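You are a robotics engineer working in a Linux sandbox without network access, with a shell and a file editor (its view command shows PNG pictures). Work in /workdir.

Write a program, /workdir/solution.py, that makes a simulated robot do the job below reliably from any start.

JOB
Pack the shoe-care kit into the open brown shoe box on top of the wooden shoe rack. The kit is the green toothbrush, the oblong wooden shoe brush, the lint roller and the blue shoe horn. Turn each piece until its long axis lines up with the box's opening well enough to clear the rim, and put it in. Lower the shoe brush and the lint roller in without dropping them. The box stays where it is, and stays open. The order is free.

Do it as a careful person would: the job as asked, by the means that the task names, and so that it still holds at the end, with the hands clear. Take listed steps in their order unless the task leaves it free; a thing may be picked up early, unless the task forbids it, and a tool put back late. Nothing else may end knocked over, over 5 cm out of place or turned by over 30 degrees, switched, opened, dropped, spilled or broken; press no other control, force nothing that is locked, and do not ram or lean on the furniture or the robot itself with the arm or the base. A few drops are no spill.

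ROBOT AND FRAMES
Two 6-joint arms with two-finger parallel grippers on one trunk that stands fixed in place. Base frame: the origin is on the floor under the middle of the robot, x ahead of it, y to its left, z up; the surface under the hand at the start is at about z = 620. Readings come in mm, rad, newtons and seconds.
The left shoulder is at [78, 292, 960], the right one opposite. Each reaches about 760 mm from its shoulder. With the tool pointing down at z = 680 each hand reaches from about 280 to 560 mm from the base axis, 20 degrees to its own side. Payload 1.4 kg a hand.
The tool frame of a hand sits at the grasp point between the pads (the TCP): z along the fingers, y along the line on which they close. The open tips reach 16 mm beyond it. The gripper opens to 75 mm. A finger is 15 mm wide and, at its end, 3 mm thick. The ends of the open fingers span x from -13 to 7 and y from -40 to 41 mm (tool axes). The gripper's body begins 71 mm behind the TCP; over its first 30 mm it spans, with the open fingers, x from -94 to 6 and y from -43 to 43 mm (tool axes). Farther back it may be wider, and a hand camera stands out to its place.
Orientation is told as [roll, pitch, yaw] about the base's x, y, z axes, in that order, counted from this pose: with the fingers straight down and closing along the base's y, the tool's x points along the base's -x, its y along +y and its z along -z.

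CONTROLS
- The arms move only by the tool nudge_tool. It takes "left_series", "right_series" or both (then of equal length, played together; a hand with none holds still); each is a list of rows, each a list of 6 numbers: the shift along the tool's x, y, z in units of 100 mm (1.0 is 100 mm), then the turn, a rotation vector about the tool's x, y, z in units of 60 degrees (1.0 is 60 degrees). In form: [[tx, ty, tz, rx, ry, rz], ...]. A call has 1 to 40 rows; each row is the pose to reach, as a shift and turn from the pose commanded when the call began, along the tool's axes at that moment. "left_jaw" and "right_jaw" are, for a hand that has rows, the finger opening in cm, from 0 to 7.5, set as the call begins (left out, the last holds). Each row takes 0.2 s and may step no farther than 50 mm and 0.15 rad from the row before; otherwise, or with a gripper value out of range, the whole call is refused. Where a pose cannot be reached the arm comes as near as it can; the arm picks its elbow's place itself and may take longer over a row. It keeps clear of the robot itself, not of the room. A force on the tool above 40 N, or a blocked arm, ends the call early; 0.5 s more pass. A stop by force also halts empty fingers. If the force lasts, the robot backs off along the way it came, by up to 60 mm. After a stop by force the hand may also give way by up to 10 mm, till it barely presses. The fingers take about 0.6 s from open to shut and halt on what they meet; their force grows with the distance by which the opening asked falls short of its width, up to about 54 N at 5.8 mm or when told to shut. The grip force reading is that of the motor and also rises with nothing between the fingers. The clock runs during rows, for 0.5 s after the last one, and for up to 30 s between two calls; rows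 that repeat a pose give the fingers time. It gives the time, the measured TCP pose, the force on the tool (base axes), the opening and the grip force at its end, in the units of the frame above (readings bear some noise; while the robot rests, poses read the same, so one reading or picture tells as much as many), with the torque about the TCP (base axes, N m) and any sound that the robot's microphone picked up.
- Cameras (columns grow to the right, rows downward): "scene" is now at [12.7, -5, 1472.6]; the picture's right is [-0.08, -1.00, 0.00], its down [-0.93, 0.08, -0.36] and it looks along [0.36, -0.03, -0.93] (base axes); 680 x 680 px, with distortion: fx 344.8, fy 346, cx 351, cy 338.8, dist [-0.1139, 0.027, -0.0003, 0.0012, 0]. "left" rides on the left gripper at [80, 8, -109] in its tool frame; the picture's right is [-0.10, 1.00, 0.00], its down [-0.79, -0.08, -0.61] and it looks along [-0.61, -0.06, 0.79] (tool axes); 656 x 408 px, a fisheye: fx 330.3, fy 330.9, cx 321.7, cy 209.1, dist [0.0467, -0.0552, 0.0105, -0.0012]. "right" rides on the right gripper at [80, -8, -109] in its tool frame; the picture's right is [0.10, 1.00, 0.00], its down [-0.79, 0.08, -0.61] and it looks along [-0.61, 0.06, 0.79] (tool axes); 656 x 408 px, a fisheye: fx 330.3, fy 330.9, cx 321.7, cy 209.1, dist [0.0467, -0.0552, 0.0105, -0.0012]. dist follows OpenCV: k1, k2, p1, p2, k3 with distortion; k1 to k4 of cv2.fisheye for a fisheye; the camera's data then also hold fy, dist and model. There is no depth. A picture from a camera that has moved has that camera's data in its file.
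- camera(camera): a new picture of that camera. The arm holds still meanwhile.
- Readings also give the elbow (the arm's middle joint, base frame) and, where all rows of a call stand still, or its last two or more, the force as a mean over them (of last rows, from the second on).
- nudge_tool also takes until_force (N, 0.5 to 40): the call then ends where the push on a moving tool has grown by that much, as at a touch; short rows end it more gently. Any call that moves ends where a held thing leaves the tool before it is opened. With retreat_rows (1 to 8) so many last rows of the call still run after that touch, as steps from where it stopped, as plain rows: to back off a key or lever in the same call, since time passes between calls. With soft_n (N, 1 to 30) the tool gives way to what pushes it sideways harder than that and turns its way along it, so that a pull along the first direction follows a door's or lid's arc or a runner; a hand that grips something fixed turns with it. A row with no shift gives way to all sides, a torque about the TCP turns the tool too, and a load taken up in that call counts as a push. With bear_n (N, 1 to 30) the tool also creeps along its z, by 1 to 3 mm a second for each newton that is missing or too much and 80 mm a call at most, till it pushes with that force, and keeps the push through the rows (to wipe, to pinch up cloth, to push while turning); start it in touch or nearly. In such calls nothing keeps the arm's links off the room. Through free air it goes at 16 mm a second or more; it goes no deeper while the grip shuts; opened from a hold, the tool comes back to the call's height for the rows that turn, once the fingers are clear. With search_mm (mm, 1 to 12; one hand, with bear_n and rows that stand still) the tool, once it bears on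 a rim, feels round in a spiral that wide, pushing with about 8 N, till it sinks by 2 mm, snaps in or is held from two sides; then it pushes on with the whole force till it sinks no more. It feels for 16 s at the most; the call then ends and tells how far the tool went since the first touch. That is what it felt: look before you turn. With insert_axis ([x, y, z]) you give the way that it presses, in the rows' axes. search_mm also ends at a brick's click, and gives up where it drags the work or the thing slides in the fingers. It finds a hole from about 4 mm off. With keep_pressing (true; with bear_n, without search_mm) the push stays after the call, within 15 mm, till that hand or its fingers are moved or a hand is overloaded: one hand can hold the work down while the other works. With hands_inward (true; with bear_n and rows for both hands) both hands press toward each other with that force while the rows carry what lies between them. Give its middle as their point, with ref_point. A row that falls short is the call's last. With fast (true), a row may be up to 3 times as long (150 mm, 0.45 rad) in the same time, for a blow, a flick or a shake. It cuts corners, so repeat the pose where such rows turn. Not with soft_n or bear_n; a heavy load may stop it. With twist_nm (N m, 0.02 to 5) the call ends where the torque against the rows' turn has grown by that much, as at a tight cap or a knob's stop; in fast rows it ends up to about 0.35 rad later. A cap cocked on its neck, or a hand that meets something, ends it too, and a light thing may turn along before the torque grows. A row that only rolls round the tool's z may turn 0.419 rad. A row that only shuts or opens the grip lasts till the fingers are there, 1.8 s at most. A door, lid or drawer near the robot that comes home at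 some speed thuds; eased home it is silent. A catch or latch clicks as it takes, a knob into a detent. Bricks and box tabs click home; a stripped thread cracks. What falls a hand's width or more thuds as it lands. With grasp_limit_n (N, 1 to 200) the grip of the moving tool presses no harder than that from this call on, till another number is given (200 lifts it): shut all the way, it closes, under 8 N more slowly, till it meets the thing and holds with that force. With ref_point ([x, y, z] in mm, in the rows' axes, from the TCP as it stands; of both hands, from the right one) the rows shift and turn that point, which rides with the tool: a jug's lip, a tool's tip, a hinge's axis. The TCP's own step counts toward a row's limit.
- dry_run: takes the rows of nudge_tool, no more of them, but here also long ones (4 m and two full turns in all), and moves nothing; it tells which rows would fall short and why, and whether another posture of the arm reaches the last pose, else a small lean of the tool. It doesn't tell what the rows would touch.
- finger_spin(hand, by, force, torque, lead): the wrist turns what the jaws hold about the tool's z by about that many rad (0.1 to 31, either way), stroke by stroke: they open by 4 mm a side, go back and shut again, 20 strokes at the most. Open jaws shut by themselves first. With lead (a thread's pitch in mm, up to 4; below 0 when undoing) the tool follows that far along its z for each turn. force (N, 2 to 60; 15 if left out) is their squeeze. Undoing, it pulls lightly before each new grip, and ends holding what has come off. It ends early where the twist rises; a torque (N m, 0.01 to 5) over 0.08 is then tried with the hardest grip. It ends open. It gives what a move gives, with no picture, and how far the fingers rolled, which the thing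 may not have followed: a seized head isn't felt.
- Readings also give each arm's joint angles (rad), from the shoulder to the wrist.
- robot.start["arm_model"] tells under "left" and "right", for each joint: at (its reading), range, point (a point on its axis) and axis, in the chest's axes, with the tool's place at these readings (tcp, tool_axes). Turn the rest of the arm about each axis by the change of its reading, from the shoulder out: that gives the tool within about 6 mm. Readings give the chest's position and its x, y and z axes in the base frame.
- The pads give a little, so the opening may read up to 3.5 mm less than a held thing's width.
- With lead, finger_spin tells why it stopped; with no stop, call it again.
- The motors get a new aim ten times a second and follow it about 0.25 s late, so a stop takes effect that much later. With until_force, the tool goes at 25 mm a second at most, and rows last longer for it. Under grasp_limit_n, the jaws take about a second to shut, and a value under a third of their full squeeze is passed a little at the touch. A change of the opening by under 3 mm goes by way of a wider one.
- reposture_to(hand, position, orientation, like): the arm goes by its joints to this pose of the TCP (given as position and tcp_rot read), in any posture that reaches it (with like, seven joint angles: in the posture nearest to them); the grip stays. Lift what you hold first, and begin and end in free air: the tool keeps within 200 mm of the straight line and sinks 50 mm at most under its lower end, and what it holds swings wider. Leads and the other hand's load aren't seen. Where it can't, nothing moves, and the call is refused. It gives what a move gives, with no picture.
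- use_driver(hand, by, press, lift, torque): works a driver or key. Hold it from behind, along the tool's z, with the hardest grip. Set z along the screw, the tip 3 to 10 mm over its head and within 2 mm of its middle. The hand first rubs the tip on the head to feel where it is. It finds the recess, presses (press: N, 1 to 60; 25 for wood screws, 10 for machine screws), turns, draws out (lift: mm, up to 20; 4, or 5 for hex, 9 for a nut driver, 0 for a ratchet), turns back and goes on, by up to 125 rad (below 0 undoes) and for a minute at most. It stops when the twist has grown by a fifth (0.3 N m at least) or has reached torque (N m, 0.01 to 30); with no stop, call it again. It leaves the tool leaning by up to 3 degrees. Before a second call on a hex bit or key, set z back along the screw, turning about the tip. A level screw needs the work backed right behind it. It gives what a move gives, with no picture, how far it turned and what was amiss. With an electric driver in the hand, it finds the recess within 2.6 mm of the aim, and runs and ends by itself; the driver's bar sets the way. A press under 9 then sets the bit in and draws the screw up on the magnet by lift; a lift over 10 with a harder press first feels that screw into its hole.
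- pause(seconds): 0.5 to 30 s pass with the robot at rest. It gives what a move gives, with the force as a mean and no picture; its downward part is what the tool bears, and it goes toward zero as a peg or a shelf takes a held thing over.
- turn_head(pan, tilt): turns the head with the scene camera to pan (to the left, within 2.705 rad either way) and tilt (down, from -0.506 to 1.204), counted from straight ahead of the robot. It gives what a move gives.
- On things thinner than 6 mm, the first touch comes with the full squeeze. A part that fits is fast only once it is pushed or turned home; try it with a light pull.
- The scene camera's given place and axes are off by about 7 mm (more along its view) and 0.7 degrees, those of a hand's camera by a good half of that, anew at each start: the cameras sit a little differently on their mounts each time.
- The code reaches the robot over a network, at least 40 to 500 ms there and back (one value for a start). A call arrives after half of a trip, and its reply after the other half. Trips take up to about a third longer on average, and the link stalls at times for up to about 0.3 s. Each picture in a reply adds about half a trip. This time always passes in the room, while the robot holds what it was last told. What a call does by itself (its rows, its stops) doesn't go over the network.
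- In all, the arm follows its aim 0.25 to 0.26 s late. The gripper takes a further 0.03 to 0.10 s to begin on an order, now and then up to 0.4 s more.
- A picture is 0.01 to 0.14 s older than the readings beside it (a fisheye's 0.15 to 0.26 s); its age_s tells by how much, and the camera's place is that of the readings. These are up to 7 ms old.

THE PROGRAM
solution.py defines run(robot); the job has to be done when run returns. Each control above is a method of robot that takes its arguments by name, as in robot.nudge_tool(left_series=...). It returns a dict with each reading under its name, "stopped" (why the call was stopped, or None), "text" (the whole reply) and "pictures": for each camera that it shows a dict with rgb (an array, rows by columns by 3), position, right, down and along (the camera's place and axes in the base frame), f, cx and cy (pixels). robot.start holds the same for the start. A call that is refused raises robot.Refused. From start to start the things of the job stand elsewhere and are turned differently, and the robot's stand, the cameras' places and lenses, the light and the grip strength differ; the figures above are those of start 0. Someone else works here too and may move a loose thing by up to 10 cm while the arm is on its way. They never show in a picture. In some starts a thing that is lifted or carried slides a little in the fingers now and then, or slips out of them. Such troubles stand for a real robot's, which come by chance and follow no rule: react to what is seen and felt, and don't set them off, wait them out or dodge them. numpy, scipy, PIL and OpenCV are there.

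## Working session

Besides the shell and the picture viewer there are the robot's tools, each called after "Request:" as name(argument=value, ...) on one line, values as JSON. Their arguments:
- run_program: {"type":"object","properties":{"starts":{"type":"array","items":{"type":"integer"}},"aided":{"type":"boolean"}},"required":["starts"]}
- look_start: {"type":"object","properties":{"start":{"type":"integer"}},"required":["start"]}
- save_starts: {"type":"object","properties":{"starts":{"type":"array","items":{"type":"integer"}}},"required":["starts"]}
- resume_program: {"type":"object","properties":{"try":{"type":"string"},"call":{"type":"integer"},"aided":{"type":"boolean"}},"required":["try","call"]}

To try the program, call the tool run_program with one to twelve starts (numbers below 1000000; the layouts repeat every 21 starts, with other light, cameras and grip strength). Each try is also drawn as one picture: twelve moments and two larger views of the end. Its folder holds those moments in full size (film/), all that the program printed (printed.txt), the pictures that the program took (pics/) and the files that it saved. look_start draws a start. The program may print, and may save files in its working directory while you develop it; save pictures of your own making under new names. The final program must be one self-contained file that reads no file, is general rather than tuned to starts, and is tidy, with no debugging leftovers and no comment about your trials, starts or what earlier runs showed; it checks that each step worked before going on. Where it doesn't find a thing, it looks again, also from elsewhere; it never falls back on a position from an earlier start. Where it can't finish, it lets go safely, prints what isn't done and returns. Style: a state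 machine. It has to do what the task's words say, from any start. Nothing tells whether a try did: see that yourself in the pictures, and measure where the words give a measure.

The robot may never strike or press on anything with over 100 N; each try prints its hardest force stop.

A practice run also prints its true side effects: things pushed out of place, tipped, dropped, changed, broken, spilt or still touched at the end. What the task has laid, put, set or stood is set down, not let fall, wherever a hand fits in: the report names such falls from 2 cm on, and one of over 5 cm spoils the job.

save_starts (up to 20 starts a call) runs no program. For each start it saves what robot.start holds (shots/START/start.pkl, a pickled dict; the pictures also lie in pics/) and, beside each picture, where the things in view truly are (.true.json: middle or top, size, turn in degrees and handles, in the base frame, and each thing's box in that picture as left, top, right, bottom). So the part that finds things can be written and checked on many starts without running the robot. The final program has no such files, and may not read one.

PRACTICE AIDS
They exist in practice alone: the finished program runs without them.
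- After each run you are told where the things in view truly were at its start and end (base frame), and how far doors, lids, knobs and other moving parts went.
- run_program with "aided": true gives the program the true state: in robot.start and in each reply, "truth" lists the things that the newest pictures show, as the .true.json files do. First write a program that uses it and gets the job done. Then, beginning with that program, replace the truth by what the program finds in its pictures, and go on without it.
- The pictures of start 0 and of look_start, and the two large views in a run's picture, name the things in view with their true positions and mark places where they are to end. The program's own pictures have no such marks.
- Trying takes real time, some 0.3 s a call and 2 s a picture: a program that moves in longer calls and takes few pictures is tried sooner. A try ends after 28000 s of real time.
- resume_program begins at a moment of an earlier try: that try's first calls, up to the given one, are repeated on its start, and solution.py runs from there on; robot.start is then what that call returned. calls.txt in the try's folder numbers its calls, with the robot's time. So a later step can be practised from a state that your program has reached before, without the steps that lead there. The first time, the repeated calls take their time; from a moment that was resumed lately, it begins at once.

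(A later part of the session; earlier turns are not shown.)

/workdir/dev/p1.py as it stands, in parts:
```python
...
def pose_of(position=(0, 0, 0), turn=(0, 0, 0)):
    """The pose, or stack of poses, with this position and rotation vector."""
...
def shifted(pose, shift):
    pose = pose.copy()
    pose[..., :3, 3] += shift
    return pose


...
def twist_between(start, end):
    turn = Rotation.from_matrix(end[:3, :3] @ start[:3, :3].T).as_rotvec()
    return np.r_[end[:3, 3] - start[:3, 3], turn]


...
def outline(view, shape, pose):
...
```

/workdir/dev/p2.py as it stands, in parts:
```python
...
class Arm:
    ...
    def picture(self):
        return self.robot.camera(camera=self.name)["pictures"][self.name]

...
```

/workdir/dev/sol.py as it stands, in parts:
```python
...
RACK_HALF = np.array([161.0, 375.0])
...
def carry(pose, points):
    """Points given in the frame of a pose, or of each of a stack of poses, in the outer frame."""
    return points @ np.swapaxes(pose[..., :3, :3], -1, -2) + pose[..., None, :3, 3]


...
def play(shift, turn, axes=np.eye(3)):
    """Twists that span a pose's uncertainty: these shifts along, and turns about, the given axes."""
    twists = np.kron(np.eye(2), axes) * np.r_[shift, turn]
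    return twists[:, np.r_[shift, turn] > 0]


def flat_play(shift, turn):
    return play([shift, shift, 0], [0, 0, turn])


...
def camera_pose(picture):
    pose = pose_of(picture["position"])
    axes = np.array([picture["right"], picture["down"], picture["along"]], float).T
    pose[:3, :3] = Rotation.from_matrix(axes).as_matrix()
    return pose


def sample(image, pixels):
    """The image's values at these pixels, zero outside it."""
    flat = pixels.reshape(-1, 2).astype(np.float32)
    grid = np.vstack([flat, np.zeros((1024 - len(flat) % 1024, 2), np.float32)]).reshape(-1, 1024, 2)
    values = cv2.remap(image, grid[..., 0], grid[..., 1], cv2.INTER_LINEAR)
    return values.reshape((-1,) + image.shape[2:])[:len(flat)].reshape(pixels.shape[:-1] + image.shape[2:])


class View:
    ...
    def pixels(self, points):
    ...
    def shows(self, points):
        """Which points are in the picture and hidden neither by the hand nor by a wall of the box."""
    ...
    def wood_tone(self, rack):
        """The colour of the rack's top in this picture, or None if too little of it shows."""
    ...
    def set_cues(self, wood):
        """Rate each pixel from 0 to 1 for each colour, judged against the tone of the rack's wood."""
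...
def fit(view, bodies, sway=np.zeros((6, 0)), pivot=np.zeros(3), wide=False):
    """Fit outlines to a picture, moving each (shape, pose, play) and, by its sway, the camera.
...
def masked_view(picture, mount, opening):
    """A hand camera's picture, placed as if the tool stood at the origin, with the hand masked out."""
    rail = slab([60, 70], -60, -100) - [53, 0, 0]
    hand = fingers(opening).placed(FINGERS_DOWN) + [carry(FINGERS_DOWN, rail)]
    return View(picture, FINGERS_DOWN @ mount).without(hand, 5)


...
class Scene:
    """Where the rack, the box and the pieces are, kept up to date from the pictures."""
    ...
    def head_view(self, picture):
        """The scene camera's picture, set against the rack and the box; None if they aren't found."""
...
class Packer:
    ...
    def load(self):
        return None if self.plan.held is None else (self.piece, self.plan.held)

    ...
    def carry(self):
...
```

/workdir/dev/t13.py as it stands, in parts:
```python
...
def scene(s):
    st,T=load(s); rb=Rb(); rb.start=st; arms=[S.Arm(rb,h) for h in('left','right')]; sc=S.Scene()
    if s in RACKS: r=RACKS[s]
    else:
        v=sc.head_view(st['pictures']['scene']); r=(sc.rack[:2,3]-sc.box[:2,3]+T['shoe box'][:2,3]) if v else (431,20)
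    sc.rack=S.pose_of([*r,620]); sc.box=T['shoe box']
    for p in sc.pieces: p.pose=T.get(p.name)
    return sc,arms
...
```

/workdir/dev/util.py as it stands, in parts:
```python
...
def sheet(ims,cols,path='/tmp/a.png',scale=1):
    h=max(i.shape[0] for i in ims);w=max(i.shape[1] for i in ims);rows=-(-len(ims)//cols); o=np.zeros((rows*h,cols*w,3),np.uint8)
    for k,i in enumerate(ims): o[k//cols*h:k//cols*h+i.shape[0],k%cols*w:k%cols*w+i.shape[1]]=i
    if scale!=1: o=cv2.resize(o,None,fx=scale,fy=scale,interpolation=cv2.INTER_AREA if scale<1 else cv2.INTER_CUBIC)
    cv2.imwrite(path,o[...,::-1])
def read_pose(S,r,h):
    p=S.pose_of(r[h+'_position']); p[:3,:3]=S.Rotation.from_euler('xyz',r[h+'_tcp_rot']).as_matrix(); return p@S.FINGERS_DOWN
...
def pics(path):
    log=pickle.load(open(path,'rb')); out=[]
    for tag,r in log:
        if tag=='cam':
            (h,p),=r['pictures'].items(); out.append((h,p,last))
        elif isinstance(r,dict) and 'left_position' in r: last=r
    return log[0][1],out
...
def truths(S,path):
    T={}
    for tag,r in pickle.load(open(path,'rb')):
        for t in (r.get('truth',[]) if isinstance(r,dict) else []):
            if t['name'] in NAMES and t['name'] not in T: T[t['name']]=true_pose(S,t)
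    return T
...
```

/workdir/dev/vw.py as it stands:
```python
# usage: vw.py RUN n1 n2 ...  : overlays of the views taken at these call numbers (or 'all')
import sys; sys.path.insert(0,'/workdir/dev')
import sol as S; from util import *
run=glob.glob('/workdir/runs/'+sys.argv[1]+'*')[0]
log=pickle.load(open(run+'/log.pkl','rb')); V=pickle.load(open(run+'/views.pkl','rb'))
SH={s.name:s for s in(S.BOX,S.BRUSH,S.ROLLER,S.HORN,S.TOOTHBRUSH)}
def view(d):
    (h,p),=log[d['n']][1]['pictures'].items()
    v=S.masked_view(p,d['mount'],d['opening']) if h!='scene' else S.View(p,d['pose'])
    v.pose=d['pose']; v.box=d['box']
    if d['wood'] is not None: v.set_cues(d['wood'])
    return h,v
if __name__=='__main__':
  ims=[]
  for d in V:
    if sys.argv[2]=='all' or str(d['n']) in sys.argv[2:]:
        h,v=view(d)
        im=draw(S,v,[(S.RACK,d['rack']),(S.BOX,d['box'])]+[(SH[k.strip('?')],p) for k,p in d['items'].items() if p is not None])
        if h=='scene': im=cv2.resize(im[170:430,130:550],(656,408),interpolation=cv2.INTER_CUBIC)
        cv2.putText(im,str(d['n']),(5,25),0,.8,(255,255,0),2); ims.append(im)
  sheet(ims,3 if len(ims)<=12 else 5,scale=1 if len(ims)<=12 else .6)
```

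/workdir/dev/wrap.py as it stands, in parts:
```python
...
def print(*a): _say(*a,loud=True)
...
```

View /tmp/a.png

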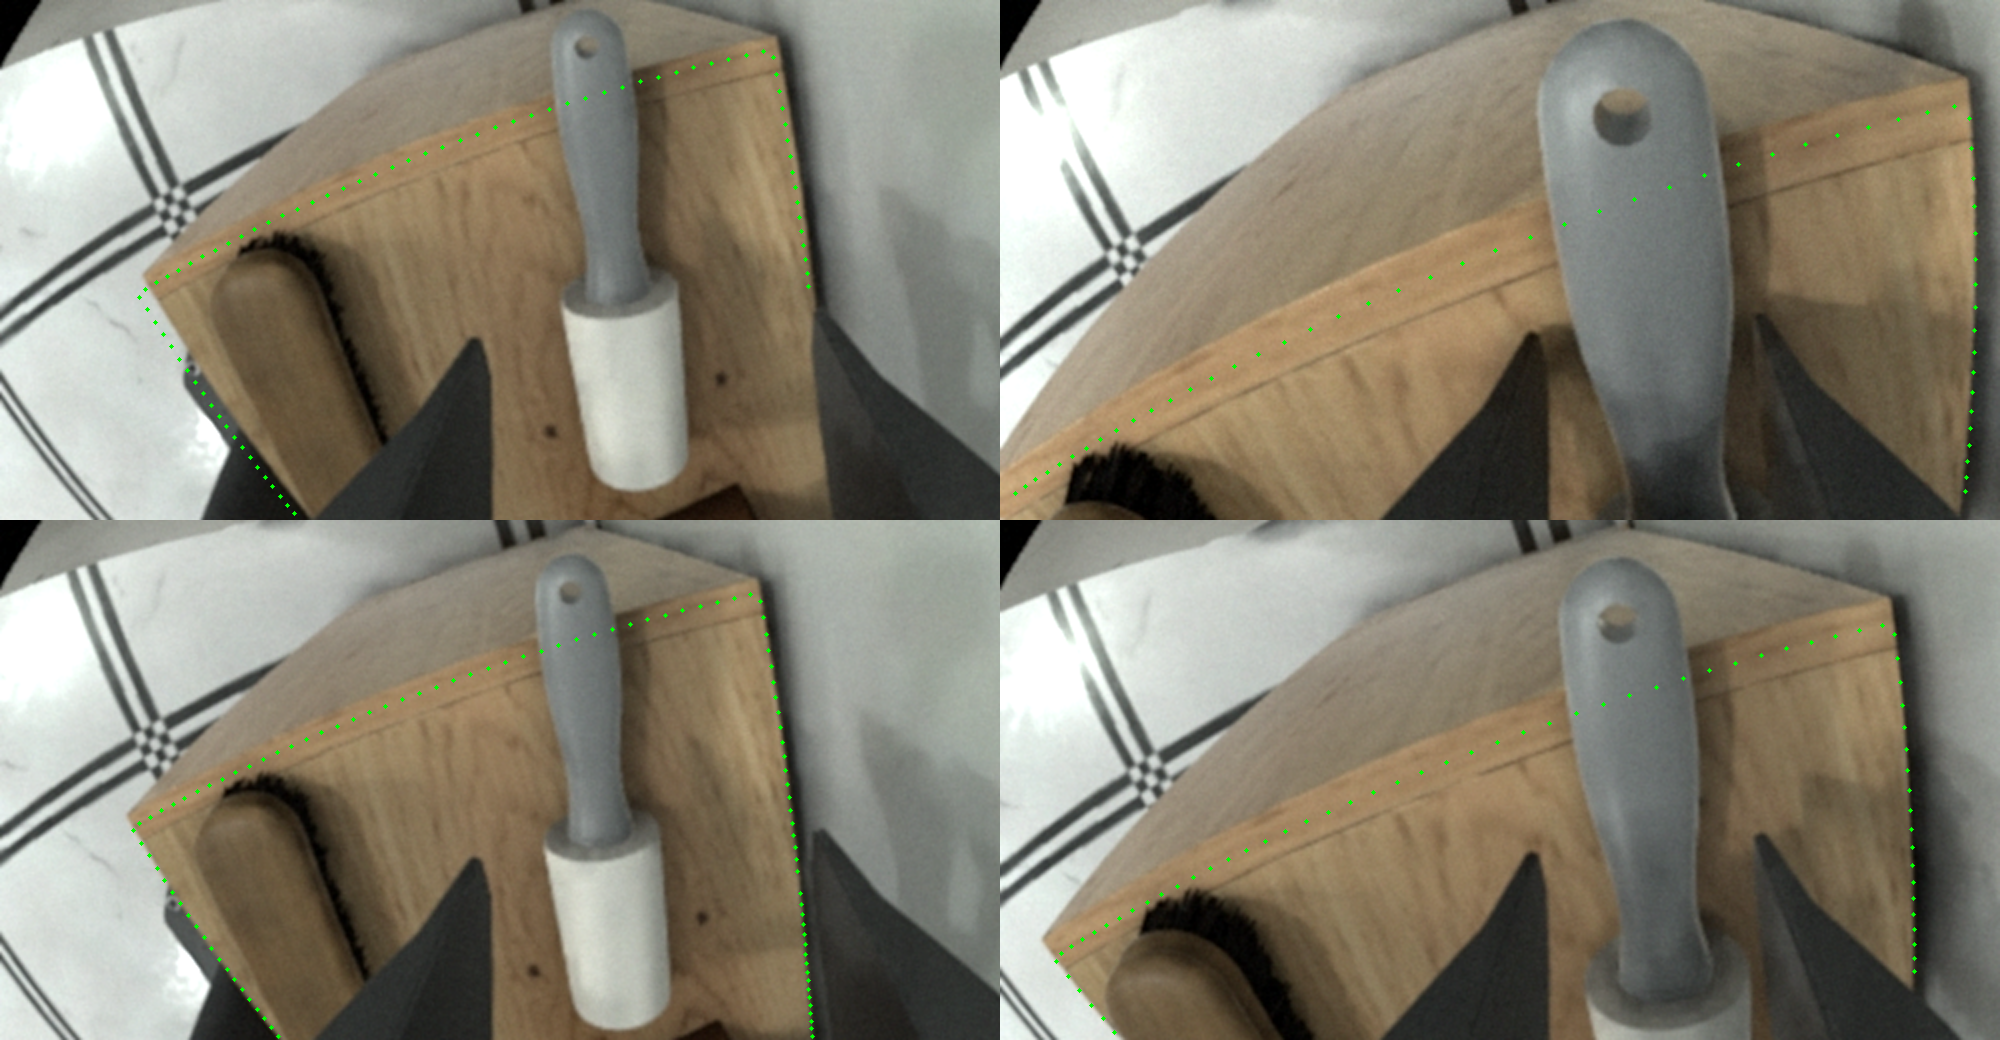

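```bash
cd /workdir/dev; python -c "
import json,glob
for s in (0,1,2,3):
  for f in sorted(glob.glob('../shots/%d/pics/*scene.true.json'%s)):
    for t in json.load(open(f))['things']: print(s,str(t)[:260])
"; cat ../runs/009_start1/printed.txt | cut -c1-600; ls ../runs/009_start1
```

```text
0 {'name': 'shoe brush', 'centre': [343.0, 274.0, 641.0], 'size': [165.0, 50.0, 42.0], 'yaw': -89.0, 'tilt': 0, 'foot_top_z': [620.0, 661.0], 'box': [196, 336, 263, 362]}
0 {'name': 'shoe box', 'centre': [421.0, -67.0, 678.0], 'size': [311.0, 191.0, 116.0], 'yaw': 178.0, 'tilt': 0, 'foot_top_z': [620.0, 736.0], 'box': [317, 242, 403, 372]}
0 {'name': 'lint roller', 'centre': [461.0, 230.0, 646.0], 'size': [217.0, 51.0, 51.0], 'yaw': 60.0, 'tilt': 0, 'foot_top_z': [620.0, 671.0], 'handles': [[433.0, 181.0, 646.0]], 'box': [217, 283, 283, 327]}
0 {'name': 'shoe horn', 'centre': [487.0, -281.0, 628.0], 'size': [49.0, 190.0, 16.0], 'yaw': -176.0, 'tilt': 0, 'foot_top_z': [620.0, 636.0], 'box': [396, 282, 460, 299]}
0 {'name': 'toothbrush', 'centre': [325.0, -344.0, 628.0], 'size': [190.0, 15.0, 17.0], 'yaw': 107.0, 'tilt': 0, 'foot_top_z': [620.0, 637.0], 'handles': [[336.0, -380.0, 624.0]], 'box': [430, 326, 492, 354]}
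1 {'name': 'shoe brush', 'centre': [336.0, 303.0, 641.0], 'size': [165.0, 50.0, 42.0], 'yaw': -99.0, 'tilt': 0, 'foot_top_z': [620.0, 661.0], 'box': [214, 326, 284, 365]}
1 {'name': 'shoe box', 'centre': [396.0, 19.0, 678.0], 'size': [311.0, 191.0, 116.0], 'yaw': -169.0, 'tilt': 0, 'foot_top_z': [620.0, 736.0], 'box': [326, 257, 427, 406]}
1 {'name': 'lint roller', 'centre': [495.0, 317.0, 646.0], 'size': [217.0, 51.0, 51.0], 'yaw': -99.0, 'tilt': 0, 'foot_top_z': [620.0, 671.0], 'handles': [[504.0, 373.0, 646.0]], 'box': [217, 272, 302, 308]}
1 {'name': 'shoe horn', 'centre': [404.0, -264.0, 628.0], 'size': [49.0, 190.0, 16.0], 'yaw': -180.0, 'tilt': 0, 'foot_top_z': [620.0, 636.0], 'box': [448, 337, 527, 361]}
1 {'name': 'toothbrush', 'centre': [310.0, -254.0, 628.0], 'size': [190.0, 15.0, 17.0], 'yaw': 54.0, 'tilt': 0, 'foot_top_z': [620.0, 637.0], 'handles': [[288.0, -285.0, 624.0]], 'box': [451, 359, 519, 418]}
2 {'name': 'shoe brush', 'centre': [341.0, 338.0, 641.0], 'size': [165.0, 50.0, 42.0], 'yaw': -7.0, 'tilt': 0, 'foot_top_z': [620.0, 661.0], 'box': [203, 324, 231, 384]}
2 {'name': 'shoe box', 'centre': [430.0, 20.0, 678.0], 'size': [311.0, 191.0, 116.0], 'yaw': -90.0, 'tilt': 0, 'foot_top_z': [620.0, 736.0], 'box': [264, 259, 387, 350]}
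2 {'name': 'lint roller', 'centre': [463.0, 305.0, 646.0], 'size': [217.0, 51.0, 51.0], 'yaw': -90.0, 'tilt': 0, 'foot_top_z': [620.0, 671.0], 'handles': [[463.0, 361.0, 646.0]], 'box': [192, 298, 265, 321]}
2 {'name': 'shoe horn', 'centre': [310.0, -281.0, 628.0], 'size': [49.0, 190.0, 16.0], 'yaw': 18.0, 'tilt': 0, 'foot_top_z': [620.0, 636.0], 'box': [405, 320, 464, 354]}
2 {'name': 'toothbrush', 'centre': [517.0, -310.0, 628.0], 'size': [190.0, 15.0, 17.0], 'yaw': 37.0, 'tilt': 0, 'foot_top_z': [620.0, 637.0], 'handles': [[486.0, -333.0, 624.0]], 'box': [432, 278, 452, 296]}
3 {'name': 'shoe brush', 'centre': [344.0, 275.0, 641.0], 'size': [165.0, 50.0, 42.0], 'yaw': 71.0, 'tilt': 0, 'foot_top_z': [620.0, 661.0], 'box': [214, 360, 272, 390]}
3 {'name': 'shoe box', 'centre': [430.0, 20.0, 678.0], 'size': [311.0, 191.0, 116.0], 'yaw': -90.0, 'tilt': 0, 'foot_top_z': [620.0, 736.0], 'box': [269, 290, 389, 377]}
3 {'name': 'lint roller', 'centre': [555.0, 308.0, 646.0], 'size': [217.0, 51.0, 51.0], 'yaw': -97.0, 'tilt': 0, 'foot_top_z': [620.0, 671.0], 'handles': [[562.0, 364.0, 646.0]], 'box': [215, 303, 270, 321]}
3 {'name': 'shoe horn', 'centre': [395.0, -233.0, 628.0], 'size': [49.0, 190.0, 16.0], 'yaw': 180.0, 'tilt': 0, 'foot_top_z': [620.0, 636.0], 'box': [387, 338, 444, 353]}
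3 {'name': 'toothbrush', 'centre': [506.0, -278.0, 628.0], 'size': [190.0, 15.0, 17.0], 'yaw': -51.0, 'tilt': 0, 'foot_top_z': [620.0, 637.0], 'handles': [[482.0, -249.0, 624.0]], 'box': [401, 292, 441, 331]}
Not packed: lint roller.
surv choo | horn desc back choo | horn OK |brush OK |oller desc back choo sear choo |oller desc back choo sear choo |oller desc back choo sear choo |oller desc back choo sear choo |brush OK insp calls 184 t 372.0 real 686
calls.txt
film
film.png
log.pkl
pics
printed.txt
solution.py
trace.txt
views.pkl
```

```bash
cd /workdir/dev; cat > t21.py <<'E'
import sys; sys.path.insert(0,'.')
import sol as S; from util import *
SH={'shoe box':S.BOX,'shoe brush':S.BRUSH,'lint roller':S.ROLLER,'shoe horn':S.HORN,'toothbrush':S.TOOTHBRUSH}
def edge(v,rack,axis,side):
    n=60; t=np.linspace(-.9,.9,n); offs=np.arange(-16,16.1,.5); sc=[]
    def pts(o):
        p=np.zeros((n,3)); p[:,axis]=side*(S.RACK_HALF[axis]+o); p[:,1-axis]=t*S.RACK_HALF[1-axis]; return S.carry(rack,p)
    ok=v.shows(pts(0))&v.shows(pts(16))&v.shows(pts(-16))
    if ok.sum()<12: return np.nan
    for o in offs:
        a,b=S.sample(v.contrast,v.pixels(pts(o-1.5))),S.sample(v.contrast,v.pixels(pts(o+1.5)))
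        sc.append(np.minimum(np.linalg.norm(a-b,axis=1),.4)[ok].mean())
    return offs[np.argmax(sc)]
for path in sorted(glob.glob('../runs/00[489]_*/log.pkl')):
    start,P=pics(path); T=truths(S,path)
    sc=S.Scene(); rack=None; out=[]
    for h,p,r in P:
        if h=='scene':
            v=sc.head_view(p)
            if v is None: continue
            S.fit(v,[(SH[k],T[k],np.zeros((6,0))) for k in T],2*S.HEAD_SWAY,v.pose[:3,3],True)
            (rack,),_,_=S.fit(v,[(S.RACK,sc.rack,S.flat_play(15,S.DEG))],wide=True)
            out.append(('scene',rack[:2,3],[edge(v,rack,a,s) for a in(0,1) for s in(-1,1)])); break
    seen=set()
    for h,p,r in P:
        if h=='scene' or rack is None or h in seen: continue
        pose=read_pose(S,r,h)
        if not(abs(pose[1,3])<330 and pose[2,3]>880): continue
        seen.add(h)
        mount=np.linalg.inv(pose)@S.camera_pose(p); v=S.masked_view(p,mount,r[h+'_width']); v.pose=S.camera_pose(p); v.box=T['shoe box']
        w=v.wood_tone(rack)
        if w is None: continue
        v.set_cues(w)
        S.fit(v,[(S.RACK,rack,np.zeros((6,0))),(S.BOX,T['shoe box'],np.zeros((6,0)))],S.play([8,8,6],[3*S.DEG]*3),pose[:3,3],True)
        S.fit(v,[(SH[k],T[k],np.zeros((6,0))) for k in T],S.play([8,8,6],[1*S.DEG]*3),pose[:3,3],False)
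        out.append((h,[edge(v,rack,a,s) for a in(0,1) for s in(-1,1)]))
    print(path[8:-8],out)
E
python t21.py 2>&1 | sed 's/np.float64//g'
```

```text
004_start0 [('scene', array([430.12, -30.06]), [(2.0), (3.0), (2.0), (1.5)]), ('left', [(-1.0), nan, (1.5), (-2.5)]), ('right', [(-1.5), nan, (1.0), (-2.0)])]
004_start16 [('scene', array([429.35,  69.68]), [(1.0), (2.0), (0.5), (1.0)]), ('left', [(-1.5), nan, (1.0), (-1.0)]), ('right', [(5.0), (3.5), (1.0), (0.5)])]
004_start2 [('scene', array([429.62,  19.34]), [(0.5), (2.0), (0.5), (0.0)]), ('left', [(-2.0), nan, (-2.0), (0.0)]), ('right', [(1.0), nan, (-1.0), (-0.5)])]
004_start4 [('scene', array([429.28,  18.96]), [(1.0), (1.5), (1.0), (0.5)]), ('left', [(-1.5), nan, (1.0), (-1.5)]), ('right', [(-2.5), (2.0), (1.0), (0.0)])]
008_start1 [('scene', array([429.69,  19.47]), [(2.0), (2.0), (1.0), (0.5)]), ('left', [(-2.0), (3.5), (4.0), (0.0)]), ('right', [(5.0), (3.0), (0.0), (2.0)])]
008_start10 [('scene', array([480.2 , -30.75]), [(3.0), (3.5), (1.5), (0.5)]), ('left', [(1.0), (2.0), (2.5), (0.0)]), ('right', [(1.0), (2.5), (-1.5), (1.5)])]
008_start11 [('scene', array([479.34,  18.18]), [(2.0), (2.5), (0.5), (0.5)]), ('left', [(0.5), (2.0), (2.0), (0.5)]), ('right', [(0.5), (4.0), (0.0), (2.5)])]
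008_start12 [('scene', array([479.82,  18.49]), [(2.0), (1.5), (-0.5), (0.0)]), ('left', [(0.5), (1.5), (1.5), (0.5)]), ('right', [(0.5), (2.5), (-1.0), (0.5)])]
008_start3 [('scene', array([429.43,  18.04]), [(1.0), (5.0), (0.0), (-0.5)]), ('left', [(15.5), (16.0), (3.5), (-0.5)]), ('right', [(-1.0), (2.5), (-2.0), (3.5)])]
008_start5 [('scene', array([430.16,  15.69]), [(1.5), (1.5), (-0.5), (0.5)]), ('left', [(3.0), (1.5), (3.0), (1.5)]), ('right', [(0.0), (2.5), (-3.0), (4.0)])]
008_start6 [('scene', array([428.35,  18.88]), [(0.5), (3.0), (1.0), (1.0)]), ('left', [(5.0), (2.0), (2.5), (-0.5)]), ('right', [(5.5), (3.5), (0.0), (2.5)])]
008_start7 [('scene', array([430.83,  18.22]), [(2.0), (1.5), (-0.5), (0.5)]), ('left', [(-1.0), (3.0), (2.0), (1.0)]), ('right', [(-0.5), (1.0), (-1.0), (0.0)])]
008_start8 [('scene', array([429.36,  18.95]), [(1.0), (4.5), (0.5), (1.0)]), ('left', [(-1.5), (3.0), (2.0), (0.5)]), ('right', [(-0.5), (4.0), (0.5), (3.5)])]
008_start9 [('scene', array([428.54,  17.83]), [(0.5), (2.5), (1.0), (0.5)]), ('left', [(-2.0), (3.0), (1.0), (1.5)]), ('right', [(-1.5), (4.5), (-1.0), (1.5)])]
009_start1 [('scene', array([429.36,  19.51]), [(1.5), (3.0), (1.0), (0.5)]), ('left', [(-1.5), (3.5), (4.0), (0.0)]), ('right', [(-0.5), (4.0), (0.5), (2.0)])]
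```

```bash
cd /workdir/dev; cat > t20.py <<'E'
import sys; sys.argv=['x','009','all']
from vw import *
T=truths(S,run+'/log.pkl')
SHT={'shoe box':S.BOX,'shoe brush':S.BRUSH,'lint roller':S.ROLLER}
ims=[]
rack=S.pose_of([430,20,620])
for d in V:
    if d['n'] in (88,106,110,157):
        h,v=view(d)
        v.pose=S.shifted(v.pose,[4,5,0]); p0=v.pose
        S.fit(v,[(SHT[k],T[k],np.zeros((6,0))) for k in SHT]+[(S.RACK,rack,np.zeros((6,0)))],S.play([8,8,6],[2*S.DEG]*3),v.pose[:3,3]-[0,80,110],True)
        e=S.twist_between(p0,v.pose); print(d['n'],e[:3],np.degrees(e[3:]),v.pose[:3,3])
        im=v.picture['rgb']; im=np.clip(im*(115/im.mean()),0,255).astype(np.uint8)
        im=cv2.resize(im[:330,:500],None,fx=2,fy=2,interpolation=cv2.INTER_CUBIC)
        for sh,p in [(S.RACK,rack)]+[(SHT[k],T[k]) for k in SHT]:
            for u in S.outline(v,sh,p).pixels: cv2.circle(im,(int(2*u[0]+.5),int(2*u[1]+.5)),1,(0,255,0),-1)
        ims.append(im)
sheet(ims,2)
E
python t20.py
```

```text
88 [ 4.72 -2.79 -3.46] [-0.52  1.85  0.3 ] [499.19 447.98 901.94]
106 [ 4.75 -5.53 -6.01] [-0.16  1.16  0.26] [498.06 453.96 901.9 ]
110 [ 5.98 -8.63 -4.89] [ 0.08  1.43 -0.07] [502.14 443.19 798.01]
157 [ 2.31 -4.28  1.35] [ 0.68  0.42 -0.07] [353.65 379.6  910.72]
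```

View /tmp/a.png

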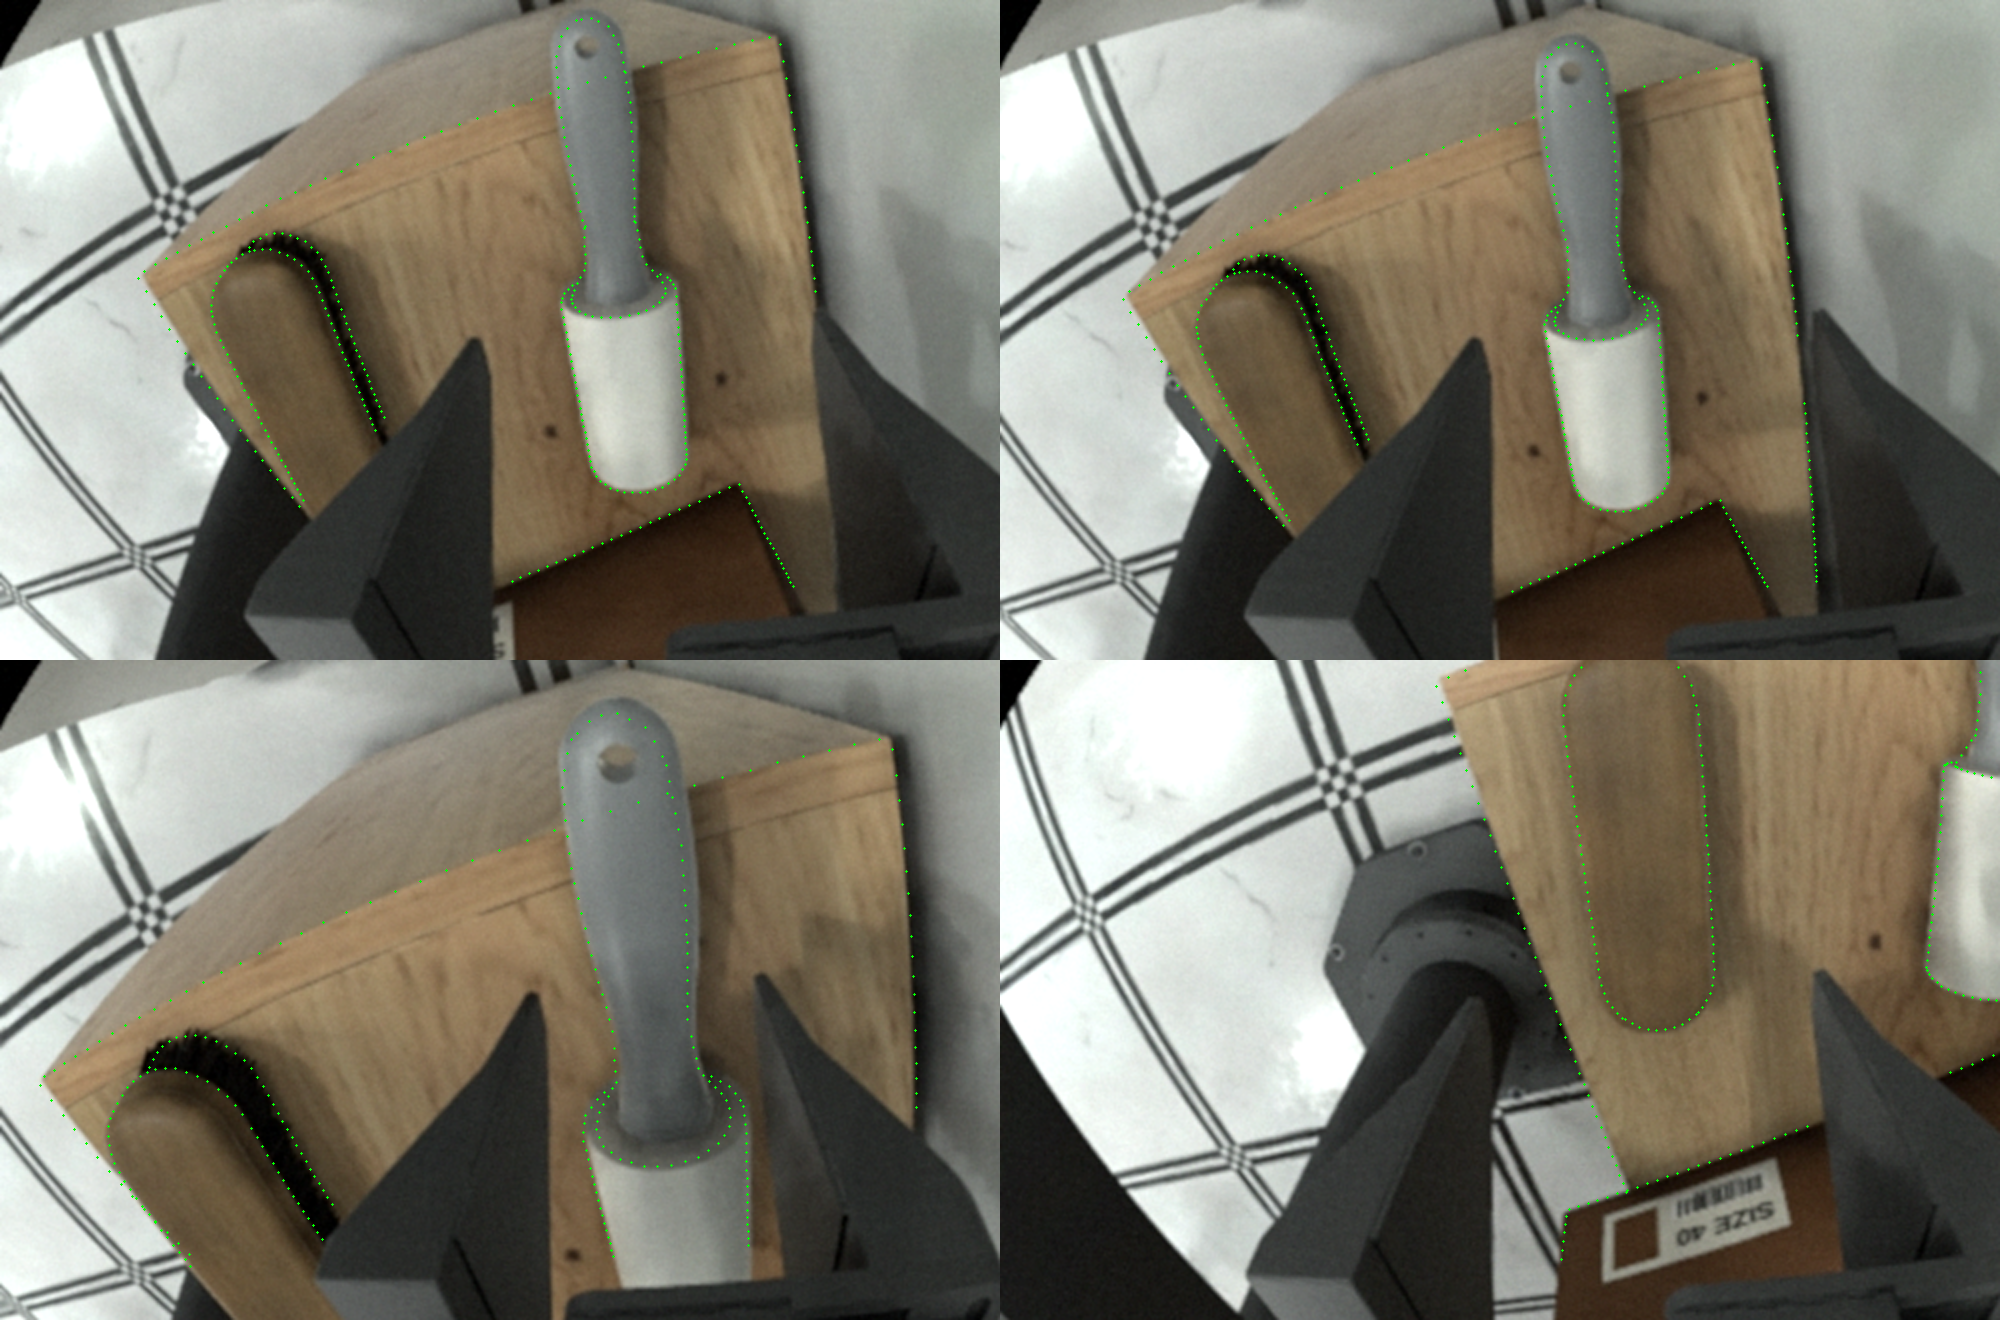

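```bash
cd /workdir/dev; cat > t20.py <<'E'
import sys; sys.argv=['x','009','all']
from vw import *
T=truths(S,run+'/log.pkl')
SHT={'shoe box':S.BOX,'shoe brush':S.BRUSH,'lint roller':S.ROLLER}
ims=[]
rack=S.pose_of([430,20,620])
for d in V:
    if d['n'] in (106,110,113):
        h,v=view(d)
        v.pose=S.shifted(v.pose,[4,5,0]); p0=v.pose
        S.fit(v,[(SHT[k],T[k],np.zeros((6,0))) for k in SHT]+[(S.RACK,rack,np.zeros((6,0)))],S.play([8,8,6],[2*S.DEG]*3),v.pose[:3,3]-[0,80,110],True)
        xs=np.arange(-125,125,1/7.); ys=np.arange(-35,35,1/7.)
        g=np.stack(np.meshgrid(xs,ys,[0.]),-1)[:,:,0]
        im=S.sample(v.picture['rgb'].astype(np.float32),v.pixels(S.carry(T['lint roller'],g))); im=np.clip(im*(120/im.mean()),0,255).astype(np.uint8).copy()
        for x in range(-120,121,10):
            for y in range(-30,31,5): cv2.circle(im,(int((x+125)*7),int((y+35)*7)),1+(x%50==0 and y==0)*3,(255,0,0),-1)
        ims.append(im)
sheet(ims,1)
E
python t20.py
```

```text
(no output)
```

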